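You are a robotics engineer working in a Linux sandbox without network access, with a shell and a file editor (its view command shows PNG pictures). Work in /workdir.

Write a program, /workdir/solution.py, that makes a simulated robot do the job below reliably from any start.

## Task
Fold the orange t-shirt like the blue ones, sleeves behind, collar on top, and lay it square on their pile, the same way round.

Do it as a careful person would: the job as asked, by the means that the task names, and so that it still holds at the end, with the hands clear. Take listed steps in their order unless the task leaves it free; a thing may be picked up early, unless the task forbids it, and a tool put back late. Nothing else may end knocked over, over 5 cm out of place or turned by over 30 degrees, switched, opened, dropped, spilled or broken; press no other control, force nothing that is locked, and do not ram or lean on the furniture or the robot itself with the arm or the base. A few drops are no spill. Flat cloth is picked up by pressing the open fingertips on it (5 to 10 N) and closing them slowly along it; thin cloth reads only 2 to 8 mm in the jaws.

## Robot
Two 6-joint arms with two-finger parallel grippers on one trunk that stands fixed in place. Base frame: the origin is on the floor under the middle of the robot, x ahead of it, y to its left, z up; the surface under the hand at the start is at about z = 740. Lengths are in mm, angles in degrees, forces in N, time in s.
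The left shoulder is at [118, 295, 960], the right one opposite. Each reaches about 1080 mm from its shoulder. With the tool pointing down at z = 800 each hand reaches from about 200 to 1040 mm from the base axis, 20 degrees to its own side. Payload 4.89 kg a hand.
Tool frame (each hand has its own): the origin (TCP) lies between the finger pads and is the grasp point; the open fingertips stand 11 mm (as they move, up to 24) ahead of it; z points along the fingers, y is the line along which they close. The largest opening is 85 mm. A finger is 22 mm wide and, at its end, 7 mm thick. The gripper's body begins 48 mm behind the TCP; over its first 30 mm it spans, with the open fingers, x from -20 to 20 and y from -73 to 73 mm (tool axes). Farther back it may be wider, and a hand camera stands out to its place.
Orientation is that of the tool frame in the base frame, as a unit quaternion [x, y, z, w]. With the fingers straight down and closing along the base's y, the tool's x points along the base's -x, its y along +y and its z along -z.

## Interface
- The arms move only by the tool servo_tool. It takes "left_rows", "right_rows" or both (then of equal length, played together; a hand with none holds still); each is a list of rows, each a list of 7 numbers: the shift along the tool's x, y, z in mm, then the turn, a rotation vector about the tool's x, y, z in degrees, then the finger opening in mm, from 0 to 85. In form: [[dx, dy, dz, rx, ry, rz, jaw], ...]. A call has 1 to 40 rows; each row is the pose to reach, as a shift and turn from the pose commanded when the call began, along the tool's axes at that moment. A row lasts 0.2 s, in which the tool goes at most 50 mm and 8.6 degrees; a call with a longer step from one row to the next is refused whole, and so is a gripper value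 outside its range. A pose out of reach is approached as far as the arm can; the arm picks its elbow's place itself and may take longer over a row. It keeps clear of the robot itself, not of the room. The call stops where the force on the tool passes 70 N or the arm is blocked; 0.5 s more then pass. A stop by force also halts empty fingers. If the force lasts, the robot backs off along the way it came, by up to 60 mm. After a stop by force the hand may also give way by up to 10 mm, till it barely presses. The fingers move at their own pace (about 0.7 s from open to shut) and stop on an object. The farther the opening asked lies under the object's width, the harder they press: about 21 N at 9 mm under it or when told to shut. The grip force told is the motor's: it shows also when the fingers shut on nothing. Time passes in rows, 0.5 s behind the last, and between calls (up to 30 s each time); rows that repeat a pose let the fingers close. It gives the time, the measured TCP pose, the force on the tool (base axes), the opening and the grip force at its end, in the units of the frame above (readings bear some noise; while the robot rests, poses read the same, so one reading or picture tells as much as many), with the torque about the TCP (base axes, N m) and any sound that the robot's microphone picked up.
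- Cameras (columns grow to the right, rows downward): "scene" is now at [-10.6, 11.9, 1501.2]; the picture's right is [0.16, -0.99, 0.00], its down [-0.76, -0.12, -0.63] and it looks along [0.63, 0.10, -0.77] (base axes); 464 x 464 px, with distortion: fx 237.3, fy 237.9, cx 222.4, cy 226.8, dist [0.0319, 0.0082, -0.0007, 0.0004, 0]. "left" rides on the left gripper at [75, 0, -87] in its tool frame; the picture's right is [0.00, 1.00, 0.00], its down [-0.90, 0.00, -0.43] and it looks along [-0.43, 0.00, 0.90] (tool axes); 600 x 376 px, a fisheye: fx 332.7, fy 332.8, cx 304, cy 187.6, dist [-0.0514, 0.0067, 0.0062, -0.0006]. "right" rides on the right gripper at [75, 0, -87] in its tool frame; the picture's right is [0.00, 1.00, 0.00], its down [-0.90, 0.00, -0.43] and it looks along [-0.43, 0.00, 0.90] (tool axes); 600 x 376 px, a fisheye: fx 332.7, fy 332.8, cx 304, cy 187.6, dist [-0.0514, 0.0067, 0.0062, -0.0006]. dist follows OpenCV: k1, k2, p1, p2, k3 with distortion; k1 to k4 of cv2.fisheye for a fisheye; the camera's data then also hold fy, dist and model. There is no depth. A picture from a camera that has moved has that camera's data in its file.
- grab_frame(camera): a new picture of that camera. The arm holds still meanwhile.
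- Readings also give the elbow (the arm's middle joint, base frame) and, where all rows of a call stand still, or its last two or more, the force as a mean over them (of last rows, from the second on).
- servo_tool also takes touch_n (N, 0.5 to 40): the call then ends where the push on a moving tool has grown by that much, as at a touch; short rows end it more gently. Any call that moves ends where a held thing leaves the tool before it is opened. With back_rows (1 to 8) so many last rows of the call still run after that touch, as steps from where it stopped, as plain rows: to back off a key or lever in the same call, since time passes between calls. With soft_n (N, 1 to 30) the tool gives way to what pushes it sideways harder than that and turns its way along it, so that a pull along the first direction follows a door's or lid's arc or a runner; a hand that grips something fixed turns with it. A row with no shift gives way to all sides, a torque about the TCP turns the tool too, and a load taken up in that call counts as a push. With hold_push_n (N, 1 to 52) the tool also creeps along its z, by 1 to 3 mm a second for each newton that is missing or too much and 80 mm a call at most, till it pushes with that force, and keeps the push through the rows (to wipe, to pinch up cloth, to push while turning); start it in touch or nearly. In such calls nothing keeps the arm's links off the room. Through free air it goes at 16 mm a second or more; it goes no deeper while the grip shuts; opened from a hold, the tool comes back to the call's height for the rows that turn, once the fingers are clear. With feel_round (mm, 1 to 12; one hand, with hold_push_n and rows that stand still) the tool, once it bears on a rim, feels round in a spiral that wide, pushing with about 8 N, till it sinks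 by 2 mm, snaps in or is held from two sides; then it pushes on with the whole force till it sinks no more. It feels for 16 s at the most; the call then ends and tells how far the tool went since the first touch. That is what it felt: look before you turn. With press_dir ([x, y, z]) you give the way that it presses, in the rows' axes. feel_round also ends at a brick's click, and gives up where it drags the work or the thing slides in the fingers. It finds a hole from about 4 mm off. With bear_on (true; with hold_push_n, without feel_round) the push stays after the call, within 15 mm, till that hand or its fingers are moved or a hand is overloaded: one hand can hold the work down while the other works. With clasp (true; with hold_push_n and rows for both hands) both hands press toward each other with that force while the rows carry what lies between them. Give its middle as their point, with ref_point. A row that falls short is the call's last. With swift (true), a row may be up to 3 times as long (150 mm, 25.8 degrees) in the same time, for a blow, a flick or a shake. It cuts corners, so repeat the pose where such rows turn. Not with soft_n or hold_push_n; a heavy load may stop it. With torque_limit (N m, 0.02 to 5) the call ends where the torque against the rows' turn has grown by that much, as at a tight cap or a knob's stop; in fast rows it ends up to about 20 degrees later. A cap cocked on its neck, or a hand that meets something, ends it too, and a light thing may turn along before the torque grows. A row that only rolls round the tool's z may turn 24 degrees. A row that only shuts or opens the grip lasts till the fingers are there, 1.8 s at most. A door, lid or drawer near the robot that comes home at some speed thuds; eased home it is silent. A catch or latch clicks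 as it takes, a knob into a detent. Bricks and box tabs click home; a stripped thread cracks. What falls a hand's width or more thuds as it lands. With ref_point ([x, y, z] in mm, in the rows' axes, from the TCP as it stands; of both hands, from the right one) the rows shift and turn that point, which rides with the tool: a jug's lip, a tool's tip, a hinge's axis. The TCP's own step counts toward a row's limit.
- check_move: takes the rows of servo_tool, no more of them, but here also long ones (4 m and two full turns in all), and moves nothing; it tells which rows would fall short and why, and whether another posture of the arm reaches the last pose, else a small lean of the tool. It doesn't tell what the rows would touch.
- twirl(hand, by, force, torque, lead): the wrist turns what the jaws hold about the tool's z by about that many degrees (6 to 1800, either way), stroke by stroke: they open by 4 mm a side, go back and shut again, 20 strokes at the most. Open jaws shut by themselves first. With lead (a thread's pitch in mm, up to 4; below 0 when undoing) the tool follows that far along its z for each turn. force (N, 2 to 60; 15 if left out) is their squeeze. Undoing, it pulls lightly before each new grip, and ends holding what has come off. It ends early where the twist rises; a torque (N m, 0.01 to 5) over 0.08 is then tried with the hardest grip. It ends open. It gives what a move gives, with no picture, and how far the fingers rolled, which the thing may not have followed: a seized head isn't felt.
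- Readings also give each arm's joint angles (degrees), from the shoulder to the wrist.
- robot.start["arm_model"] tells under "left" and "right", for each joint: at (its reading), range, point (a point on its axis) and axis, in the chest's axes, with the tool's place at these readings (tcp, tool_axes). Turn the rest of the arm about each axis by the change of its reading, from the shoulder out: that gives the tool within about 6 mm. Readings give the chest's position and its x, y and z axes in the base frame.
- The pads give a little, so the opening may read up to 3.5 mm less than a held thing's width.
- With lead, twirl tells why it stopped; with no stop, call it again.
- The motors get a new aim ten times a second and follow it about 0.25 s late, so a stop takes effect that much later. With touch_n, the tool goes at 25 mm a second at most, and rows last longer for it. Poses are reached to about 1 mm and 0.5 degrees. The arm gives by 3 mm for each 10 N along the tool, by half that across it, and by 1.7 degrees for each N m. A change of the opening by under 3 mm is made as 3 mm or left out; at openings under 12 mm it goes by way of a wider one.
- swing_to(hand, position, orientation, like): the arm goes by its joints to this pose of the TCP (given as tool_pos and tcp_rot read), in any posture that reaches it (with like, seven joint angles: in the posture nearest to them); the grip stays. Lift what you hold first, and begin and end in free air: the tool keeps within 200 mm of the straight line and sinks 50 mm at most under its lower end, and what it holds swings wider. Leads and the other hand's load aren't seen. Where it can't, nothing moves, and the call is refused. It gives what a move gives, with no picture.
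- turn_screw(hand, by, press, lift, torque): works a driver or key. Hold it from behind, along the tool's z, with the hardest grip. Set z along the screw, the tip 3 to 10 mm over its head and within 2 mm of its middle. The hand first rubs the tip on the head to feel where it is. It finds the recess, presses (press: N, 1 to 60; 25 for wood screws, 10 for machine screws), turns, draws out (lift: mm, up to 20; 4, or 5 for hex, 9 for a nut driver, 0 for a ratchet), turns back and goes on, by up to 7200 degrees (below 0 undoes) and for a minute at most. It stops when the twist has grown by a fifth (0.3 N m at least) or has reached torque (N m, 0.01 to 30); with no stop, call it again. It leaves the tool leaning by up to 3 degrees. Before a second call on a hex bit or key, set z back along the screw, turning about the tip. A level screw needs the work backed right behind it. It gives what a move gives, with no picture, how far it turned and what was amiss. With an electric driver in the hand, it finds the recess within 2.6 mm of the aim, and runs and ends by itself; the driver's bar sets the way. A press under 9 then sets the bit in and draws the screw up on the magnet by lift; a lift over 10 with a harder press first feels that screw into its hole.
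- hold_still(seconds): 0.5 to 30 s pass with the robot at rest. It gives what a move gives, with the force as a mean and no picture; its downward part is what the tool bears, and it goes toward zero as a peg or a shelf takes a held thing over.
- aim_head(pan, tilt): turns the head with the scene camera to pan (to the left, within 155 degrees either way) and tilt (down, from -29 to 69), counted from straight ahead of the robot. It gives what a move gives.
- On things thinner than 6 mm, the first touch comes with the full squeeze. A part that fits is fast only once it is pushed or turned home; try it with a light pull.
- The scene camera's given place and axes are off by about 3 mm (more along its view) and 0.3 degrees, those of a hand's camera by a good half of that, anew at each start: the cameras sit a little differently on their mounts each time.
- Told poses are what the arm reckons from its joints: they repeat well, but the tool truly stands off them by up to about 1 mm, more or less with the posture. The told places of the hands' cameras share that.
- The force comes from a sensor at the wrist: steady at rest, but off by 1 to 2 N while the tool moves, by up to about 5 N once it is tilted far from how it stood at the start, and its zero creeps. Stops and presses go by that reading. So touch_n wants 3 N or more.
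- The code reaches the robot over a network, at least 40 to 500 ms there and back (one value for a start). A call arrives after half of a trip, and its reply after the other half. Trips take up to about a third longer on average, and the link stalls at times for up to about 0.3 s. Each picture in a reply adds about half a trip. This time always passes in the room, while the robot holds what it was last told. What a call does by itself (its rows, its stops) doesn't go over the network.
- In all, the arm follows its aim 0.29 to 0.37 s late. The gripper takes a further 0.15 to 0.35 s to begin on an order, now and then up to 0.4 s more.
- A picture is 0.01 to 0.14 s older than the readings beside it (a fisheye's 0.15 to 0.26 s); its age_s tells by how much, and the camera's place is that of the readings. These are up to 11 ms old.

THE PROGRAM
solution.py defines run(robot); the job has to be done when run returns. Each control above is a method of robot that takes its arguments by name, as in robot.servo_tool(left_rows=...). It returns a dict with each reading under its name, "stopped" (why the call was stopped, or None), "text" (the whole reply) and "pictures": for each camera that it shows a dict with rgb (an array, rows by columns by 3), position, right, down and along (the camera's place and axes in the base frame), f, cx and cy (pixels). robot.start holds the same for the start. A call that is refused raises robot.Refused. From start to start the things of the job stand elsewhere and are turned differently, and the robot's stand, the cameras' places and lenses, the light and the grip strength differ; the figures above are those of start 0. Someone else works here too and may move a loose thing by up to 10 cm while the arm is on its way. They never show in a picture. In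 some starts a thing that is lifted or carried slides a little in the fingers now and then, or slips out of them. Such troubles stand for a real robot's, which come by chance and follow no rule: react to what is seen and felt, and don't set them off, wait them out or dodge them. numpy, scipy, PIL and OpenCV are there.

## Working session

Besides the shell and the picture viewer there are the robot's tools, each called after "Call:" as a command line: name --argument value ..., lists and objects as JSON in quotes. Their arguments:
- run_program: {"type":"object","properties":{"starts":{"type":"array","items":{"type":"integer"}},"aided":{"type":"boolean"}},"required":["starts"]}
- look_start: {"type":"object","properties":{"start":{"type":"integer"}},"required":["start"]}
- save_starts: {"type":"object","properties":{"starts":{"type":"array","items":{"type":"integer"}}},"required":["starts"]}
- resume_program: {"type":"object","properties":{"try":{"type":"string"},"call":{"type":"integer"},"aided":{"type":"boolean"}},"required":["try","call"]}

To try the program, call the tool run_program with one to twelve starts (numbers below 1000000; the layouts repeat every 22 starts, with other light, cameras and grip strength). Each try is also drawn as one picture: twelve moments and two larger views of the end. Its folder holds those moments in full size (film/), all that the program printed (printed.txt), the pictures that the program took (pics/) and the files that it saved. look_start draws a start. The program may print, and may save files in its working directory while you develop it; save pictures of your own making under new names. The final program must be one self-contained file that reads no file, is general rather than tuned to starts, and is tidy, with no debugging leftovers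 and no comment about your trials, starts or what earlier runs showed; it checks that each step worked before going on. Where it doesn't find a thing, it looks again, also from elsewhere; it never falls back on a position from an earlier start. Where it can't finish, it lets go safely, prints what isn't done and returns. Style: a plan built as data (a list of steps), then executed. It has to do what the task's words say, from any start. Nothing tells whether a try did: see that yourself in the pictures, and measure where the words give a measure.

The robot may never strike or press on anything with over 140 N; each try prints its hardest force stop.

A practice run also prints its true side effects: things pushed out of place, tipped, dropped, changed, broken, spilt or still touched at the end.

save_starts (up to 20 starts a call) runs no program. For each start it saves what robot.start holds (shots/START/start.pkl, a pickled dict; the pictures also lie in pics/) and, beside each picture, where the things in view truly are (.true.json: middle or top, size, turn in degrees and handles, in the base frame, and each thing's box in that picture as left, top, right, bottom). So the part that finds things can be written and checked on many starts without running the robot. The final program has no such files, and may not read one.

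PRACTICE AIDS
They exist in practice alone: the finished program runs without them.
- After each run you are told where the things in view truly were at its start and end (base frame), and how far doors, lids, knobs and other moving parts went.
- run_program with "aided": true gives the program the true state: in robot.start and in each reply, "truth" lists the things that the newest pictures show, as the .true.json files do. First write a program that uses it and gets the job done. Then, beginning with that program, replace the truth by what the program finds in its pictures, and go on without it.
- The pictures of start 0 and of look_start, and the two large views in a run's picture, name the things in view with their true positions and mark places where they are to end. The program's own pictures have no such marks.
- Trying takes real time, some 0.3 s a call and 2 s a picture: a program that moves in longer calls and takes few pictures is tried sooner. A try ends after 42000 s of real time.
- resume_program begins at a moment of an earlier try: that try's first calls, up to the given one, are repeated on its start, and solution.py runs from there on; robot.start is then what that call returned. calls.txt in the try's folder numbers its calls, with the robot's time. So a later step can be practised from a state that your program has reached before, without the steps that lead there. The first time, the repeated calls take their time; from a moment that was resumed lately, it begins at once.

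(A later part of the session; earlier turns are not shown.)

View /workdir/pics/a.png

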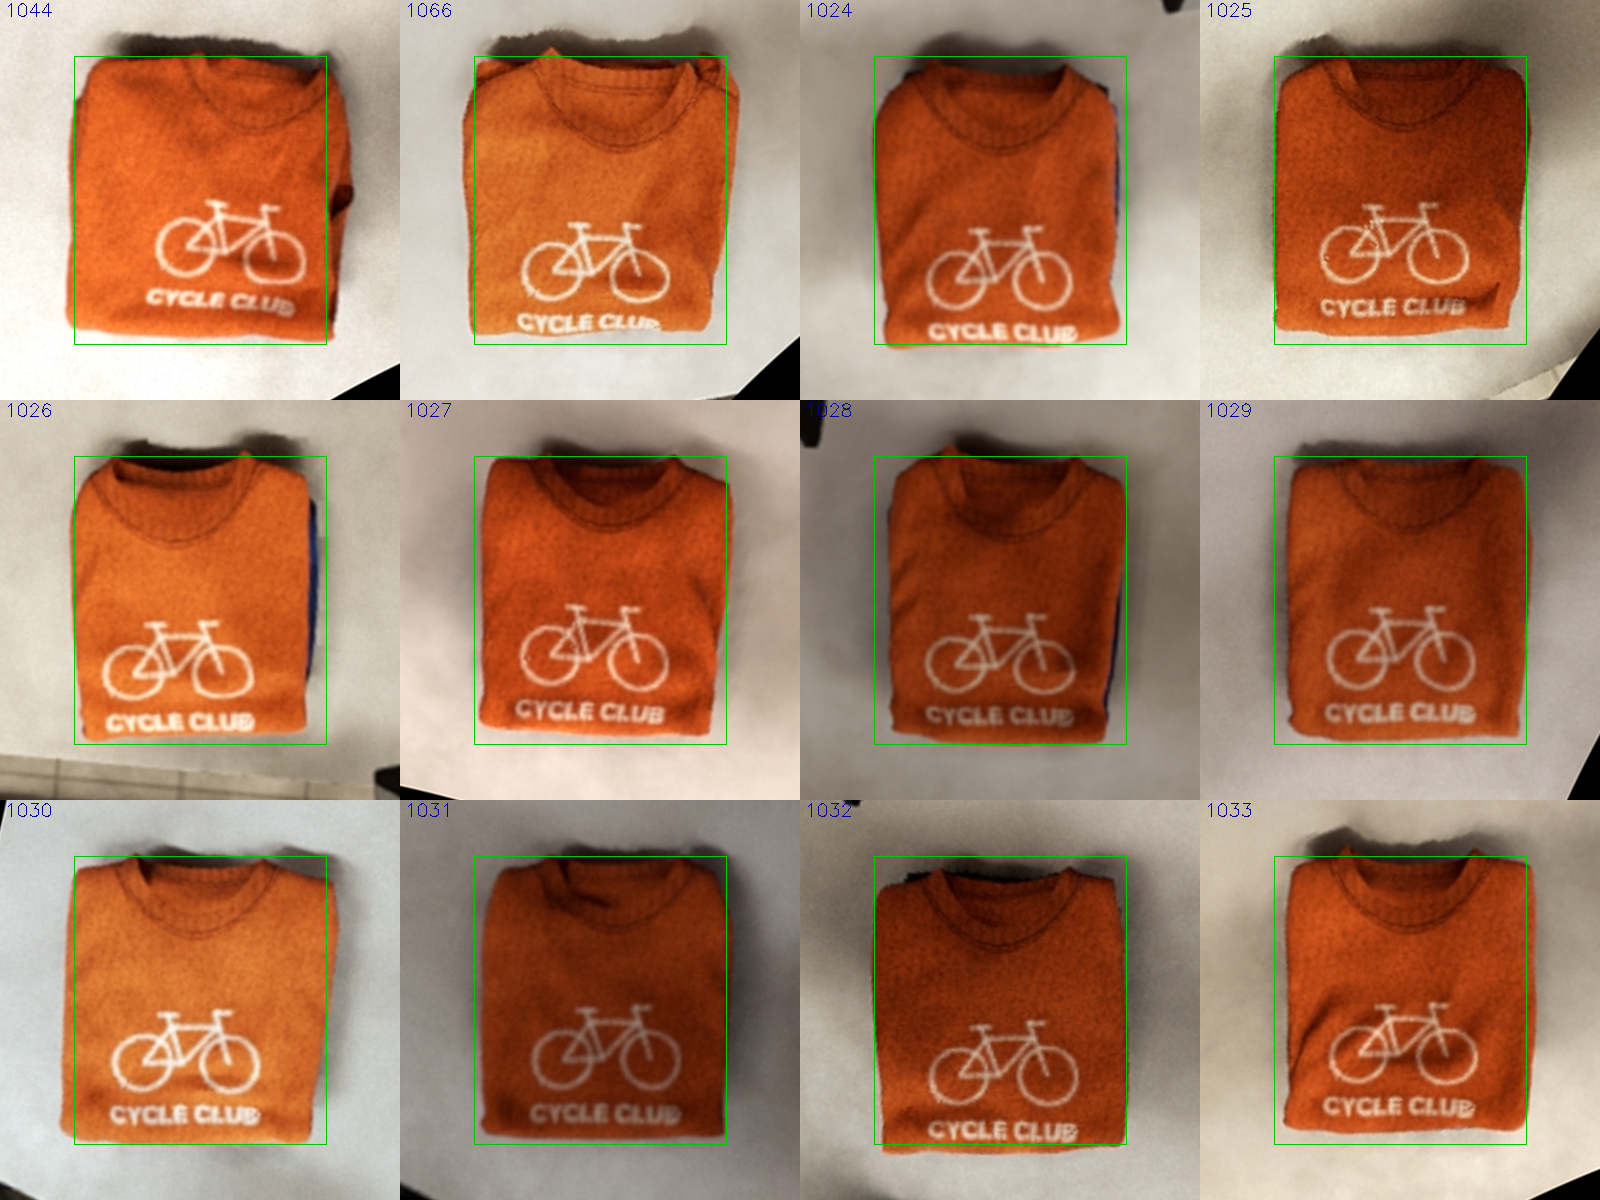

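```bash
cd /workdir; cat dev/zp.py; ls runs/018_start1044/pics | grep png | tr '\n' ' '; ls runs/018_start1066/pics | grep png | tr '\n' ' '
```

```text
# zp.py cols size span run:name[:z] ... top views from pics/ (final builds)
__name__='x'; exec(open('/workdir/dev/endv.py').read())
cols,size,span=int(sys.argv[1]),int(sys.argv[2]),float(sys.argv[3]); ims=[]
for a in sys.argv[4:]:
    run,n,*z=a.split(':'); p=pic(glob.glob(f'/workdir/runs/{run.replace("s","_start")}/pics/{n}*.png')[0]); z=z[0] if z else 745
    if z=='raw':
        im=p['rgb']; h,w=im.shape[:2]; im=cv2.resize(im,(size,size*h//w)); im=np.vstack([im,np.zeros((size-len(im),size,3),'u1')])
    else:
        v=View(p,float(z)); m=garment(v,v.orange); q=MAP_PLACES[m if m is not None else v.orange]; c=(q.min(0)+q.max(0))/2
        g=c+np.stack(np.meshgrid(*[np.linspace(span/2,-span/2,size)]*2,indexing='ij'),-1)
        im=cv2.remap(p['rgb'],project(p,np.dstack([g,np.full((size,size),float(z))])),None,cv2.INTER_CUBIC)
    im=im[:,:,::-1].copy(); cv2.putText(im,a,(3,size-5),0,.45,(0,0,255)); ims.append(im)
while len(ims)%cols: ims.append(ims[0]*0)
cv2.imwrite('/workdir/pics/a.png',np.vstack([np.hstack(ims[i:i+cols]) for i in range(0,len(ims),cols)]))
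000_left.png 000_right.png 000_scene.png 005_scene.png 009_right.png 012_right.png 016_left.png 017_right.png 021_left.png 030_right.png 034_right.png 049_left.png 050_right.png 054_left.png 055_right.png 066_left.png 067_right.png 071_left.png 072_right.png 082_left.png 083_right.png 086_right.png 096_left.png 097_right.png 100_left.png 101_right.png 111_right.png 115_right.png 123_right.png 126_right.png 130_left.png 131_right.png 136_left.png 137_right.png 144_right.png 147_left.png 148_right.png 152_right.png 162_left.png 163_right.png 166_left.png 174_right.png 177_right.png 192_left.png 193_right.png 201_right.png 204_left.png 205_right.png 209_left.png 210_right.png 220_left.png 221_right.png 224_left.png 225_right.png 228_left.png 236_right.png 239_right.png 251_left.png 252_right.png 256_left.png 257_right.png 266_left.png 267_right.png 271_left.png 272_right.png 280_left.png 281_right.png 284_left.png 285_right.png 294_left.png 295_right.png 298_left.png 299_right.png 314_right.png 317_right.png 325_right.png 328_right.png 331_left.png 332_right.png 337_left.png 338_right.png 345_right.png 348_left.png 349_right.png 352_right.png 361_left.png 362_right.png 366_left.png 373_right.png 376_right.png 388_left.png 389_right.png 392_left.png 399_right.png 402_right.png 415_left.png 416_right.png 423_right.png 427_left.png 428_right.png 431_left.png 432_right.png 442_left.png 443_right.png 446_left.png 447_right.png 455_left.png 456_right.png 460_right.png 468_left.png 469_right.png 472_right.png 480_left.png 481_right.png 484_left.png 485_right.png 494_right.png 497_right.png 504_right.png 507_right.png 510_left.png 511_right.png 514_left.png 522_right.png 525_right.png 535_left.png 536_right.png 539_left.png 547_right.png 550_right.png 562_left.png 563_right.png 566_left.png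 567_right.png 581_left.png 582_right.png 589_right.png 592_left.png 593_right.png 597_left.png 598_right.png 607_left.png 608_right.png 611_left.png 612_right.png 620_left.png 621_right.png 624_right.png 633_left.png 634_right.png 637_right.png 645_left.png 646_right.png 649_left.png 650_right.png 658_right.png 661_right.png 669_right.png 672_right.png 675_left.png 676_right.png 681_left.png 682_right.png 688_right.png 695_right.png 000_left.png 000_right.png 000_scene.png 005_scene.png 009_right.png 012_right.png 016_left.png 017_right.png 021_left.png 030_right.png 034_right.png 049_left.png 050_right.png 054_left.png 055_right.png 067_left.png 068_right.png 072_left.png 073_right.png 083_left.png 084_right.png 088_right.png 097_left.png 098_right.png 102_right.png 111_left.png 112_right.png 116_left.png 117_right.png 126_right.png 129_right.png 139_right.png 142_right.png 146_left.png 147_right.png 152_left.png 153_right.png 160_right.png 168_right.png 
```

View /workdir/runs/018_start1044/film.png

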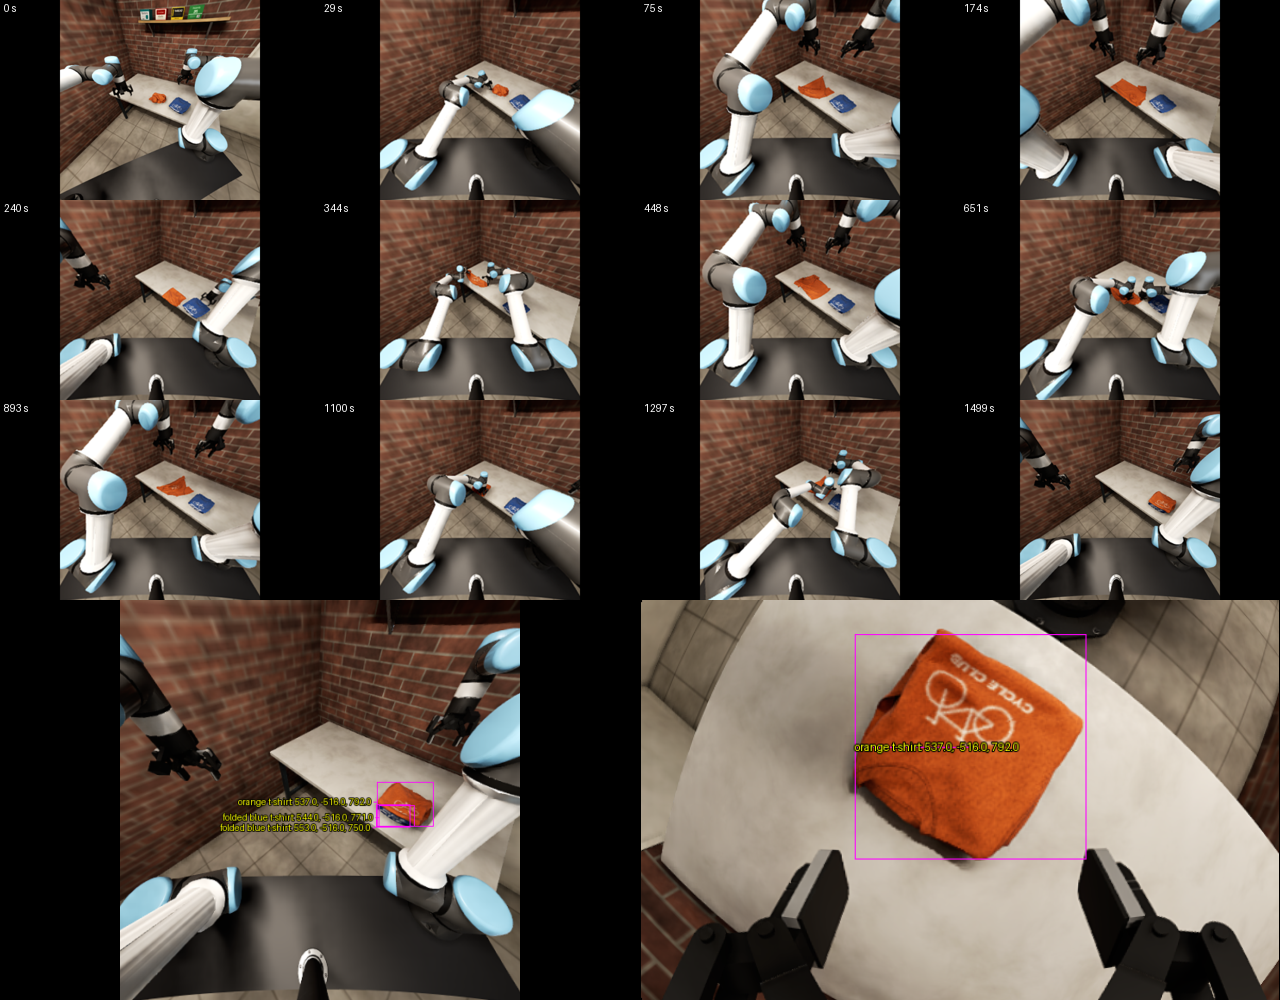

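```bash
cd /workdir && R=018s1044; python3 dev/zp.py 6 290 700 $R:067 $R:083 $R:097 $R:111 $R:144:795 $R:144:795 $R:252 $R:267 $R:281 $R:295 $R:314 $R:345:795 $R:443 $R:456 $R:469 $R:481 $R:494 $R:511 $R:608 $R:621 $R:634 $R:646 $R:658 $R:688:795 018s1066:068 018s1066:084 018s1066:098 018s1066:112 018s1066:126 018s1066:160:795
```

```text
(no output)
```

View /workdir/pics/a.png

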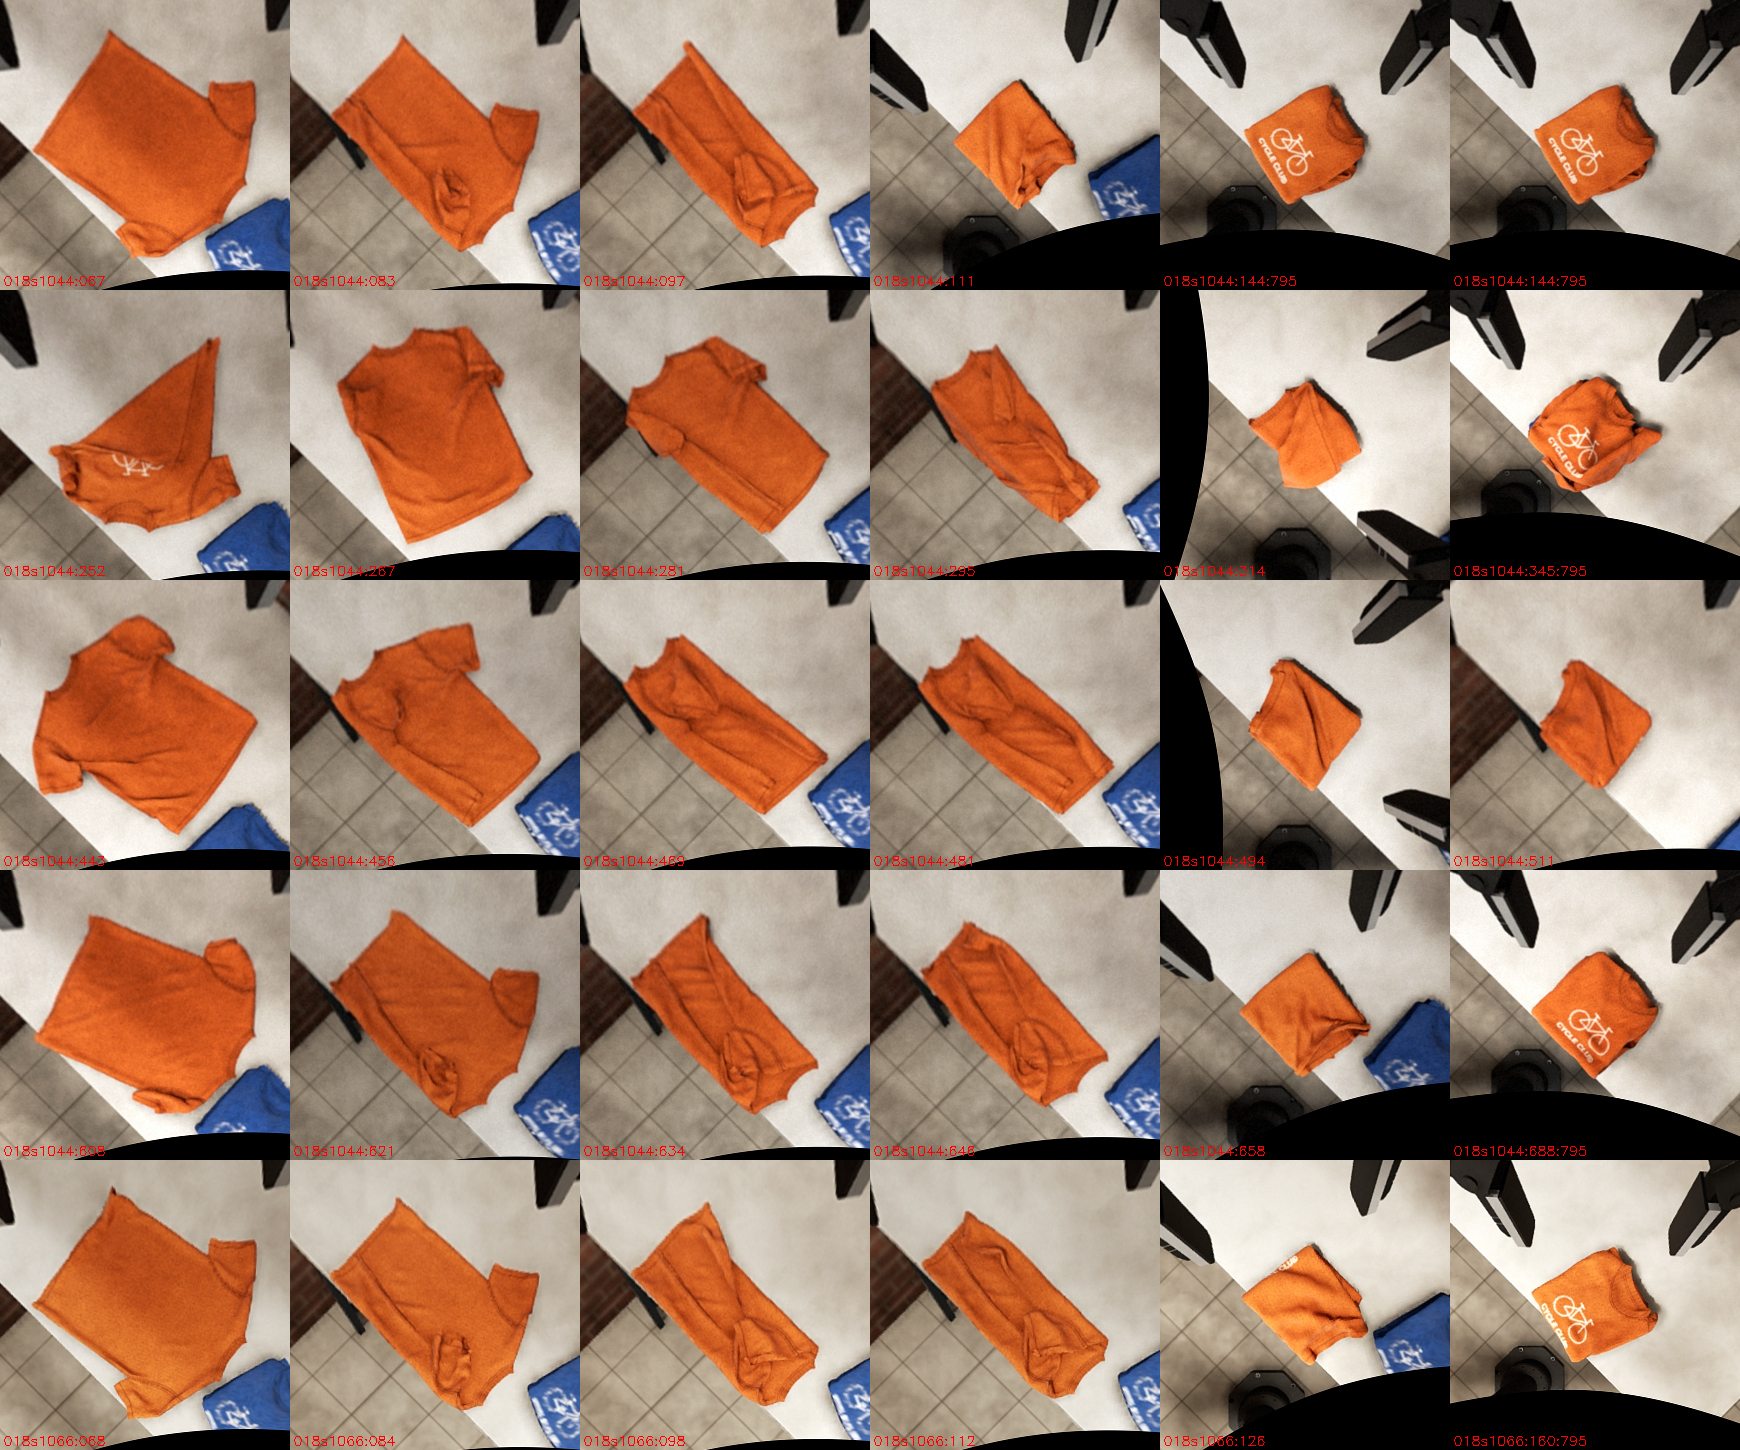

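```bash
cd /workdir && ls runs/017_start1022/pics | grep png | tr '\n' ' '; R=018s1044; python3 dev/zp.py 4 430 560 $R:083 $R:097 $R:111:755 $R:144:795 018s1066:084 018s1066:098 018s1066:112 018s1066:126:755 $R:621 $R:634 $R:646 $R:658:755
```

```text
000_left.png 000_right.png 000_scene.png 005_scene.png 008_right.png 012_right.png 016_left.png 017_right.png 021_left.png 030_right.png 034_right.png 050_left.png 051_right.png 056_left.png 057_right.png 069_left.png 070_right.png 074_left.png 075_right.png 085_left.png 086_right.png 090_right.png 099_left.png 100_right.png 104_right.png 113_left.png 114_right.png 117_left.png 118_right.png 128_right.png 131_right.png 140_right.png 143_right.png 147_left.png 148_right.png 153_left.png 154_right.png 161_right.png 169_right.png 
```

View /workdir/pics/a.png

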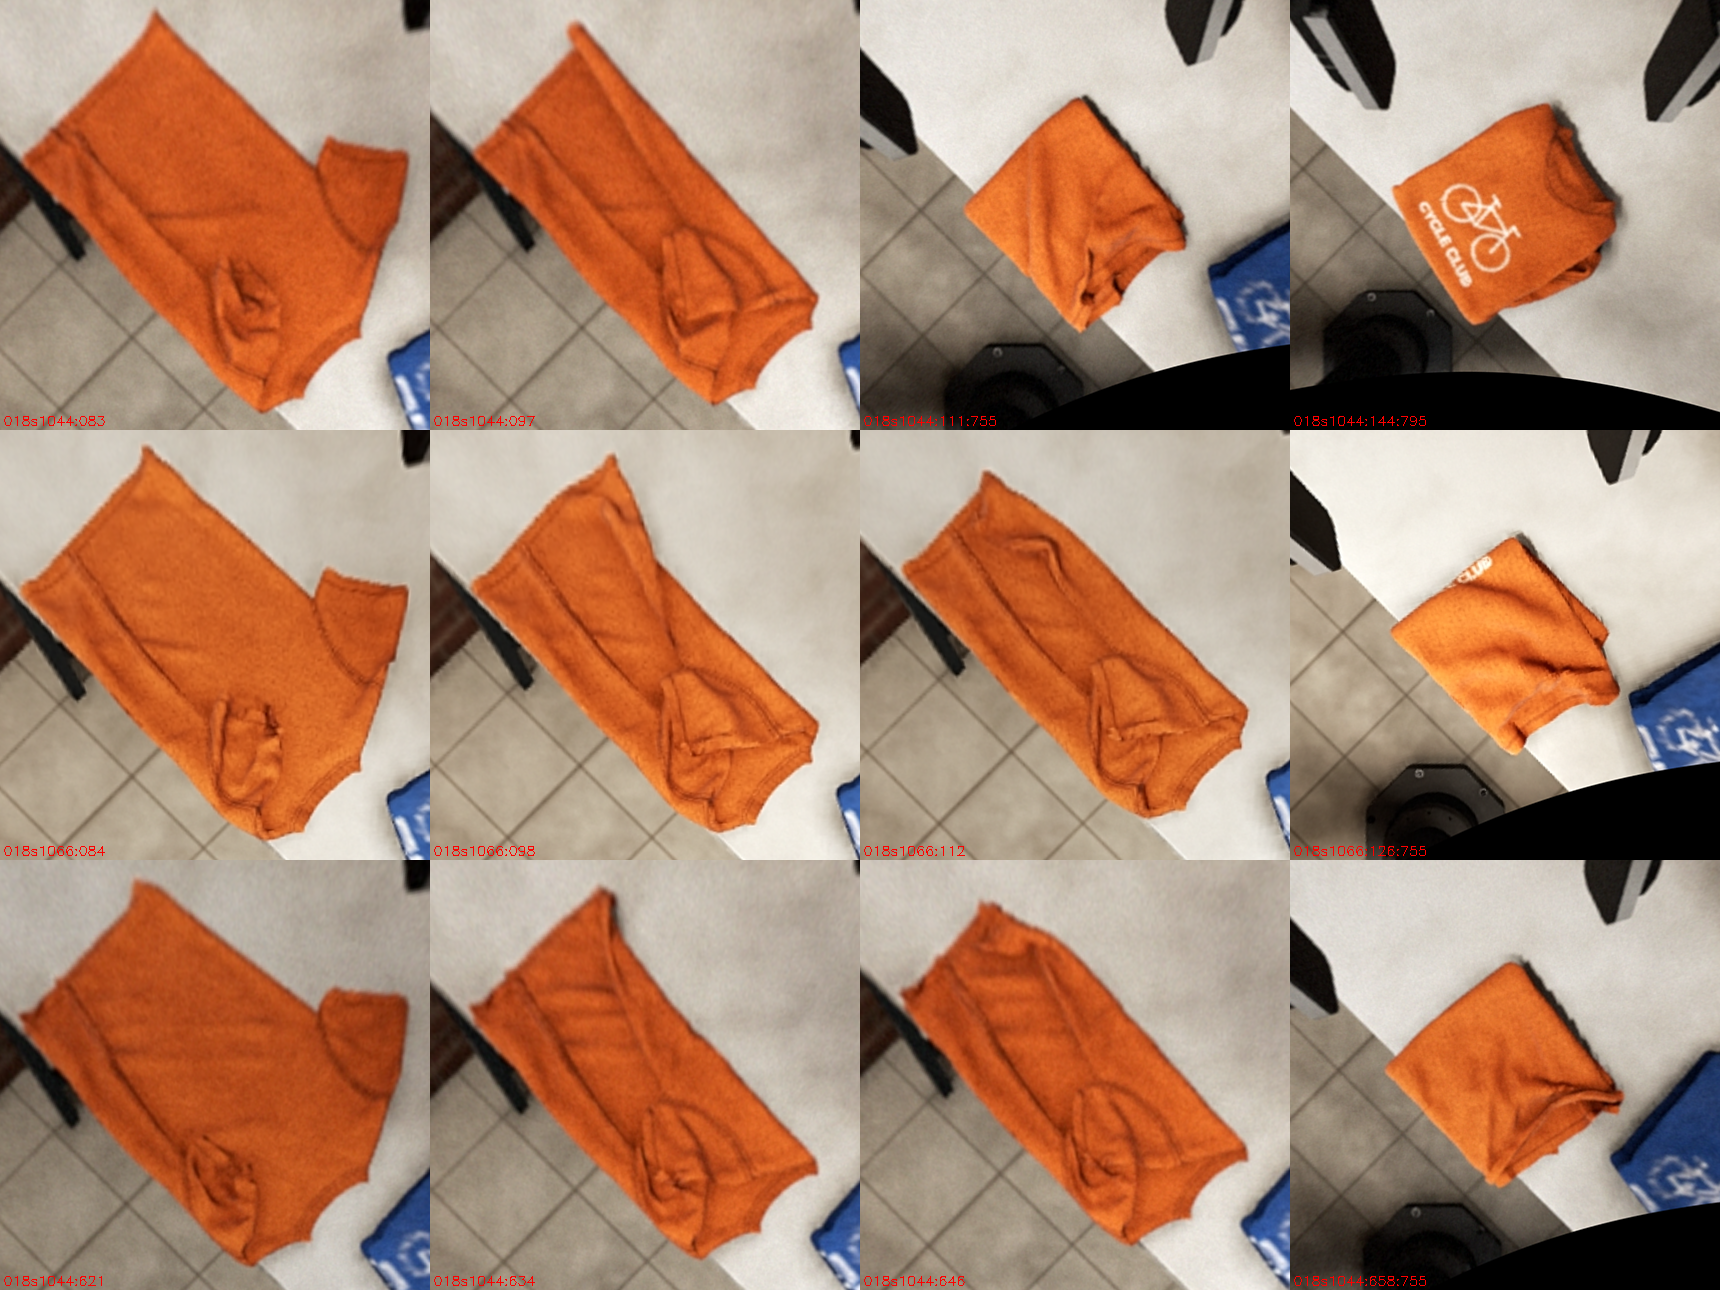

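```bash
cd /workdir && cat dev/d_move.py
```

```text
# ---------------------------------------------------------------- moving safely

TABLE_Z = 740.0
END_ROOM, SHELF_DEPTH, SHELF_Z = 130.0, 230.0, 1380.0
FAST, HOVER = 110.0, 110.0
HOME = {"left": pose((300, 190), 1290, 0, (6, 0), 85), "right": pose((300, -230), 1290, 0, (6, 0), 85)}
ASIDE = {"left": pose((360, 340), 1140, jaw=85), "right": pose((320, -580), 1140, jaw=85)}

# Where the fingertips meet, the line along which they close, their opening,
# by how many degrees the line may be off, and the height of what the cloth lies on.
Pinch = namedtuple("Pinch", "place line jaw plays z", defaults=((20,), TABLE_Z))


def least_gaps(one, other):
    """Row by row, the least gap between two sets of balls."""
    (a, ra), (b, rb) = one, other
    squares = (a * a).sum(2)[:, :, None] + (b * b).sum(2)[:, None] - 2 * a @ b.transpose(0, 2, 1)
    return (np.sqrt(np.maximum(squares, 0)) - ra[:, None] - rb).min((1, 2)) - 10


def leaving(p, jaw):
    """The poses by which a hand lets go and draws back."""
    opened = changed(p, jaw=jaw)
    back = opened.copy()
    back[:3] -= 45 * turn_of(p).apply([0, 0, 1])
    return [opened, back, raised(back, 80)]


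def bridged(tracks, after):
    """Two tracks with poses put in after that index, so that the hands turn about each other without closing in."""
    a, b = (np.array([t[i] for t in tracks]) for i in (after, after + 1))
    spans = a[0, :2] - a[1, :2], b[0, :2] - b[1, :2]
    turn, between = wrap(heading(spans[1]) - heading(spans[0])), []
    for s in (1 / 3, 2 / 3):
        pair = a + s * (b - a)
        half = np.interp(s, (0, 1), np.linalg.norm(spans, axis=1)) / 2 * direction(heading(spans[0]) + s * turn)
        pair[:, :2] = pair[:, :2].mean(0) + [half, -half]
        between.append(pair)
    return [list(t[:after + 1]) + [pair[i] for pair in between] + list(t[after + 1:]) for i, t in enumerate(tracks)]


class Mover(Hands):
    """Makes only such moves as keep the arms within reach and clear of each other and the room."""

    def __init__(self, robot):
        super().__init__(robot)
        self.table = self.pile = None
        self.pile_top = TABLE_Z

    def balls(self):
        solved = [self.arm[h].solve(self.at[h]) for h in HANDS]
        return np.vstack([s[1][0] for s in solved]), np.concatenate([s[2] for s in solved])

    def room_for(self, hand, rows, below=True):
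        """Row by row, how much one arm has to spare; and its balls."""
        spare, centres, radii = self.arm[hand].solve(rows)
        z, gaps = centres[..., 2], []
        if self.table:
            to_back, to_end = np.moveaxis(self.table.size / 2 - self.table.local(centres), -1, 0)
            gaps += [to_back - radii, np.minimum(to_end, self.table.size[1] - to_end) + END_ROOM - radii,
                     np.maximum(to_back - SHELF_DEPTH, SHELF_Z - z) - radii]
        bulk = np.where(radii > 46, radii + 30, radii)
        if below:
            gaps.append(3 * (z - TABLE_Z - bulk)[:, :-4])
        if below and self.pile:
            gaps.append(3 * (np.maximum(-self.pile.depth(centres), z - self.pile_top + 6) - bulk))
        return np.min([spare] + [g.min(1) for g in gaps], 0), centres, radii

    def leaning(self, hand, poses):
        """The poses, leant outward as little as will bring them within reach and the wrist off the walls."""
        tries, index = np.unique(np.reshape(poses, (-1, 7)), axis=0, return_inverse=True)
        best, spare = tries.copy(), self.room_for(hand, tries, False)[0]
        for _ in range(28):
            short = np.nonzero((spare < 15) & (spare > -400) & (np.linalg.norm(tries[:, 4:6], axis=1) < 85))[0]
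            if len(short) == 0:
                break
            tries[short, 4:6] += 4 * self.arm[hand].outward(tries[short])
            now = self.room_for(hand, tries[short], False)[0]
            better = now > spare[short]
            best[short[better]], spare[short[better]] = tries[short[better]], now[better]
        return best[index.ravel()].reshape(np.shape(poses))

    def margin(self, paths):
        """The least room along the paths; where the arms stand tight already, only getting tighter counts."""
        rows = self.rows_through(paths, 40.0)
        left, right = (self.room_for(h, np.vstack([self.at[h], rows.get(h, [self.at[h]] * length_of(rows))])) for h in HANDS)
        return min(m[1:].min() - min(m[0] - 3, 0) for m in (left[0], right[0], least_gaps(left[1:], right[1:])))

    def go(self, paths, pace=45.0):
        if self.margin(paths) < 0:
            raise Setback("there is no room for a move")
        why = self.follow(paths, pace)
        if why:
            raise Setback(f"a move stopped short: {why}")

    def travel(self, goals):
        """Brings empty hands to their goals by the shortest of a few routes that is clear."""
        def routes(h):
            here, goal = self.at[h], goals[h]
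            high, home = max(here[2], goal[2], TABLE_Z + 250), ASIDE[h]
            thirds = np.linspace(here, goal, 4)[1:3]
            return [self.leaning(h, r + [goal]) for r in (
                list(thirds), [(here + goal) / 2, goal], [here, (here + goal) / 2], [goal, goal], [here, here],
                [changed(here, z=high), changed(goal, z=high)], [changed(p, xy=p[:2] + 90 * self.arm[h].outward(p)) for p in thirds],
                [(2 * here + home) / 3, (2 * goal + home) / 3], [home, home])]

        options = [dict(zip(goals, choice)) for choice in product(*map(routes, goals))]
        options.sort(key=lambda paths: length_of(self.rows_through(paths, FAST)))
        options.insert(0, {h: [goal] for h, goal in goals.items()})
        for paths in options:
            if self.margin(paths) >= 0:
                return self.go(paths, FAST)
        raise Setback("there is no clear way for the hands")

    def choose(self, options):
        """Of each hand's (cost, path) options, the cheapest set with room to spare: (cost, paths). An idle hand waits aside."""
        known = {}
        for h in HANDS:
            costs, paths = zip(*options.get(h, [(0.0, [ASIDE[h]])]))
            paths = np.array(paths)
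            if h in options:
                leant = self.leaning(h, paths)
                costs, paths = costs + 0.2 * np.linalg.norm(leant - paths, axis=2).max(1), leant
            fine = np.concatenate([paths, (paths[:, 1:] + paths[:, :-1]) / 2], 1)
            room, centres, radii = self.room_for(h, fine.reshape(-1, 7))
            room = room.reshape(len(paths), -1).min(1) if h in options else np.array([np.inf])
            fit = np.nonzero(room > 2)[0]
            known[h] = ((costs + np.maximum(0, 14 - room))[fit], paths[fit], centres.reshape(len(paths), -1, len(radii), 3)[fit], radii)
        (costs_l, paths_l, balls_l, radii_l), (costs_r, paths_r, balls_r, radii_r) = known["left"], known["right"]
        sums, best = costs_l[:, None] + costs_r, (np.inf, None)
        for i, j in (divmod(k, len(costs_r)) for k in np.argsort(sums, axis=None)[:12000]):
            if sums[i, j] >= best[0]:
                break
            if least_gaps((balls_l[i, ::7], radii_l), (balls_r[j, ::7], radii_r)).min() > 4:
                gap = least_gaps((balls_l[i], radii_l), (balls_r[j], radii_r)).min()
                cost = sums[i, j] + max(0.0, 20 - gap)
                if gap > 4 and cost < best[0]:
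                    best = (cost, {h: path for h, path in zip(HANDS, (paths_l[i], paths_r[j])) if h in options})
        return best

    def ways_to_pinch(self, hand, pinch):
        facing = heading(self.arm[hand].outward(pinch.place))
        for skew, flip, lean in product(np.r_[0, pinch.plays, np.negative(pinch.plays)], (-90, 90), (0, 15, -15, 30, -30, 42, -42)):
            line = direction(heading(pinch.line) + skew)
            twist = wrap(heading(line) + flip - facing)
            p = pose(pinch.place + 6 * np.sign(lean) * left_of(line), pinch.z, facing + twist, lean * left_of(line), pinch.jaw)
            yield 0.5 * abs(skew) + 0.012 * lean**2 + 0.1 * abs(lean) + 0.03 * abs(twist), raised(p, tip_drop(p) - 0.5)

    def ways_along(self, hand, start, track, other_track):
        """Ways to follow a track. Its yaws count from the hand's at the start; if it ends open, the hand leaves."""
        arm, path = self.arm[hand], np.array(track)
        jaw, path[-1, 6] = path[-1, 6], 0.0
        wanted, facing = path[:, 3] + start[3], arm.facing(path)
        path[:, 3] = np.clip(wanted, facing - 160, facing + 160)
        outward = arm.outward(path)
        leans = [(0.0, 0.0), (5.0, 20 * outward), (12.0, 38 * outward)]
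        if other_track is not None:
            inward = unit(np.array(other_track)[:, :2] - path[:, :2])
            leans += [(2.0, 15 * inward), (6.0, 30 * inward), (9.0, 20 * (inward + outward)), (18.0, 45 * inward)]
        for (cost, lean), share in product(leans, (1.0, 0.5, 0.0) if path[:, 4:6].any() else (1.0,)):
            leant = path.copy()
            leant[:, 4:6] = share * leant[:, 4:6] + lean
            leant[0, 4:6] = 0.3 * leant[0, 4:6] + 0.7 * start[4:6]
            yield (cost + 0.3 * abs(wanted - path[:, 3]).max() + 24 * (1 - share),
                   np.vstack([leant] + (leaving(leant[-1], jaw) if jaw else [])))

    def plan_pinches(self, jobs):
        """For hands with a pinch and a track each: (cost, paths), each path beginning over and at its pinch."""
        options = {}
        for h, (pinch, track) in jobs.items():
            other_track = jobs[OTHER[h]][1] if OTHER[h] in jobs else None
            starts = [(0.0, self.at[h])] if pinch is None else list(self.ways_to_pinch(h, pinch))
            room = self.room_for(h, np.array([p for _, p in starts]))[0]
            options[h] = [(cost + more, np.vstack([raised(p, HOVER if pinch else 0), p, path]))
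                          for (cost, p), spare in zip(starts, room) if spare >= 15 or pinch is None
                          for more, path in self.ways_along(h, p, track, other_track)]
            if not options[h]:
                return np.inf, None
        return self.choose(options)

    def plan(self, jobs):
        """The better way to share one or two jobs between the hands: (cost, paths)."""
        return min((self.plan_pinches(dict(zip(order, jobs))) for order in (HANDS, HANDS[::-1])), key=lambda plan: plan[0])
```

```bash
cd /workdir && grep -v "^#" /tmp/w10/log.txt | grep -v " bed " | head -50; echo; grep cost /tmp/w0/log.txt /tmp/w2/log.txt /tmp/w14/log.txt; for s in 1024 1025 1027 1028 1030 1031 1032 1033; do echo $s $(ls runs/018_start$s/pics | grep png | tail -14 | sed 's/_left.png/l/;s/_right.png/r/' | tr '\n' ' '); done
```

```text
   {'sidejaw': 24, 'halfjaw': 36, 'hlean': 25}
     truth [[711, -243, 742], [711, -326, 745], [665, -359, 741], [779, -220, 741]] [781.0, -411.0, 749.0] 0.17 828.0
     truth [[711, -243, 742], [711, -326, 745], [665, -359, 741], [779, -220, 741]] [781.0, -411.0, 749.0] 0.17 828.0
     truth [[711, -243, 742], [711, -326, 745], [665, -359, 741], [779, -220, 741]] [781.0, -411.0, 749.0] 0.17 828.0
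   table [ 885. -405.] [ 752. 1395.] pile [ 532. -528.] -61.1 [233. 207.] 781.0
     truth [[711, -243, 742], [711, -326, 745], [665, -359, 741], [779, -220, 741]] [781.0, -411.0, 749.0] 0.17 828.0
     truth [[711, -243, 742], [711, -326, 745], [665, -359, 741], [779, -220, 741]] [781.0, -411.0, 749.0] 0.17 828.0
   shoulder 26.2 0.0 [198. 111.  30.  16.]
   shoulder 26.2 0.0 [198. 111.  30.  16.]
   area 28680 False [] 0
     truth [[711, -243, 742], [711, -326, 745], [665, -359, 741], [779, -220, 741]] [781.0, -411.0, 749.0] 0.17 828.0
   unmoved 0 0
     truth [[711, -243, 742], [711, -326, 745], [665, -359, 741], [779, -220, 741]] [781.0, -411.0, 749.0] 0.17 828.0
   spread [ 945. -249.] 35
     truth [[711, -243, 742], [711, -326, 745], [665, -359, 741], [779, -220, 741]] [781.0, -411.0, 749.0] 0.17 828.0
   unmoved 0 0
   gap 417 1.6
     truth [[711, -243, 742], [711, -326, 745], [665, -359, 741], [779, -220, 741]] [781.0, -411.0, 749.0] 0.17 828.0
     truth [[711, -243, 742], [711, -326, 745], [665, -359, 741], [779, -220, 741]] [781.0, -411.0, 749.0] 0.17 828.0
   shoulder 1.5 0.0 [1. 1. 4. 2.]
   shoulder 1.5 0.0 [1. 1. 4. 2.]
     truth [[711, -243, 742], [711, -326, 745], [665, -359, 741], [779, -220, 741]] [781.0, -411.0, 749.0] 0.17 828.0
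   unmoved 0 0
     truth [[711, -243, 742], [711, -326, 745], [665, -359, 741], [779, -220, 741]] [781.0, -411.0, 749.0] 0.17 828.0
   unmoved 0 0
     truth [[711, -243, 742], [711, -326, 745], [665, -359, 741], [779, -220, 741]] [781.0, -411.0, 749.0] 0.17 828.0
     truth [[711, -243, 742], [711, -326, 745], [665, -359, 741], [779, -220, 741]] [781.0, -411.0, 749.0] 0.17 828.0
   flat [3. 3. 1. 1.] [1. 1. 1. 1. 2. 2. 2. 2.]
   cost 14.8 [('l', [55.0, 0.0, 0.0], [45.0, 11.0, 8.0]), ('r', [55.0, 0.0, 0.0], [45.0, -28.0, 28.0])]
     truth [[711, -243, 742], [711, -326, 745], [665, -359, 741], [779, -220, 741]] [781.0, -411.0, 749.0] 0.17 828.0
   unmoved 0 0
     truth [[711, -243, 742], [711, -326, 745], [665, -359, 741], [779, -220, 741]] [781.0, -411.0, 749.0] 0.17 828.0
   unmoved 0 0
     truth [[711, -243, 742], [711, -326, 745], [665, -359, 741], [779, -220, 741]] [781.0, -411.0, 749.0] 0.17 828.0
     truth [[711, -243, 742], [711, -326, 745], [665, -359, 741], [779, -220, 741]] [781.0, -411.0, 749.0] 0.17 828.0
   side [[175, 258, 225, 174, 175, 175, 175], [-102, -100, -100, -99, -98, -97, -97]]
   cost 170.0 [('r', [46.0, -0.0, -0.0], [46.0, 29.0, -28.0])]
     truth [[711, -243, 742], [711, -326, 745], [665, -359, 741], [779, -220, 741]] [781.0, -411.0, 749.0] 0.17 828.0
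   unmoved 0 0
     truth [[711, -243, 742], [711, -326, 745], [665, -359, 741], [779, -220, 741]] [781.0, -411.0, 749.0] 0.17 828.0
     truth [[711, -243, 742], [711, -326, 745], [665, -359, 741], [779, -220, 741]] [781.0, -411.0, 749.0] 0.17 828.0
   side [[104, 104, 104, 104, 104, 102, 102], [-104, -104, -103, -103, -102, -102, -101]]
   cost 49.1 [('l', [-45.0, 11.0, -11.0], [-45.0, 29.0, 1.0]), ('r', [5.0, 30.0, 3.0], [5.0, 18.0, 18.0])]
     truth [[711, -243, 742], [711, -326, 745], [665, -359, 741], [779, -220, 741]] [781.0, -411.0, 749.0] 0.17 828.0
   unmoved 0 0
     truth [[711, -243, 742], [711, -326, 745], [665, -359, 741], [779, -220, 741]] [781.0, -411.0, 749.0] 0.17 828.0
   unmoved 0 0
     truth [[711, -243, 742], [711, -326, 745], [665, -359, 741], [779, -220, 741]] [781.0, -411.0, 749.0] 0.17 828.0
   packet [240. 207.] -0.4
     truth [[711, -243, 742], [711, -326, 745], [665, -359, 741], [779, -220, 741]] [781.0, -411.0, 749.0] 0.17 828.0

/tmp/w0/log.txt:   cost 5.8 [('l', [-80.0, -0.0, 0.0], [-80.0, -39.0, -7.0]), ('r', [100.0, -0.0, 0.0], [100.0, -39.0, -7.0])]
/tmp/w0/log.txt:   cost 4.4 [('l', [-81.0, 0.0, -0.0], [-81.0, 40.0, 6.0]), ('r', [99.0, 0.0, -0.0], [99.0, 40.0, 6.0])]
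/tmp/w0/log.txt:   cost 46.3 [('l', [9.0, -15.0, -2.0], [9.0, -11.0, -27.0]), ('r', [-41.0, 11.0, -10.0], [-41.0, 20.0, 3.0])]
/tmp/w0/log.txt:   cost 17.4 [('l', [9.0, -15.0, -2.0], [115.0, 15.0, -9.0], [113.0, 38.0, 1.0]), ('r', [9.0, 15.0, 2.0], [115.0, 3.0, 18.0], [115.0, 25.0, 28.0])]
/tmp/w2/log.txt:   cost 3.7 [('l', [71.0, 0.0, 0.0], [91.0, -40.0, -0.0]), ('r', [71.0, 0.0, 0.0], [90.0, -40.0, -0.0])]
/tmp/w2/log.txt:   cost 4.3 [('l', [-90.0, -0.0, -0.0], [-90.0, 40.0, -0.0]), ('r', [90.0, -0.0, -0.0], [90.0, 40.0, -0.0])]
/tmp/w2/log.txt:   cost 23.4 [('l', [0.0, -0.0, -0.0], [0.0, 0.0, -25.0]), ('r', [0.0, 15.0, 0.0], [0.0, 32.0, -22.0])]
/tmp/w2/log.txt:   cost 23.0 [('l', [0.0, -15.0, -0.0], [115.0, 42.0, -34.0], [114.0, 43.0, -5.0]), ('r', [0.0, 15.0, 0.0], [115.0, 3.0, 18.0], [115.0, 25.0, 28.0])]
/tmp/w14/log.txt:   cost 9.6 [('l', [81.0, 0.0, 0.0], [90.0, -40.0, -0.0]), ('r', [81.0, 0.0, 0.0], [90.0, -30.0, 6.0])]
/tmp/w14/log.txt:   cost 41.4 [('l', [-70.0, 10.0, -28.0], [-70.0, 40.0, 0.0]), ('r', [90.0, -0.0, 30.0], [90.0, 40.0, 0.0])]
/tmp/w14/log.txt:   cost 30.7 [('l', [0.0, -0.0, -0.0], [0.0, -15.0, -25.0]), ('r', [0.0, 30.0, 0.0], [0.0, 33.0, 20.0])]
/tmp/w14/log.txt:   cost 28.6 [('l', [1.0, -15.0, -0.0], [95.0, 46.0, -40.0], [95.0, 36.0, -12.0]), ('r', [1.0, 15.0, 0.0], [95.0, 9.0, 16.0], [95.0, 34.0, 18.0])]
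1024 084r 088l 089r 099l 100r 104l 105r 114r 118r 121l 122r 128l 129r 136r
1025 084r 088l 089r 098l 099r 103l 104r 113l 117r 120l 121r 127l 128r 135r
1027 081r 085l 086r 095l 096r 100l 101r 110r 114r 117l 118r 124l 125r 132r
1028 083r 087l 088r 098l 099r 103l 104r 113l 116r 120l 121r 127l 128r 135r
1030 083r 087l 088r 097l 098r 102l 103r 112l 116r 119l 120r 126l 127r 134r
1031 085r 089l 090r 099l 100r 104l 105r 114l 117r 121l 122r 128l 129r 136r
1032 083r 087l 088r 098l 099r 103l 104r 113l 116r 120l 121r 126l 127r 134r
1033 084r 088l 089r 099l 100r 103l 104r 114l 117r 121l 122r 128l 129r 135r
```

```bash
cd /workdir && python3 dev/zp.py 6 290 560 018s1024:100 018s1024:114:755 018s1025:099 018s1025:113:755 018s1027:096 018s1027:110:755 018s1028:099 018s1028:113:755 018s1030:098 018s1030:112:755 018s1031:100 018s1031:114:755 018s1032:099 018s1032:113:755 018s1033:100 018s1033:114:755 017s1022:114 017s1022:128:755
```

```text
(no output)
```

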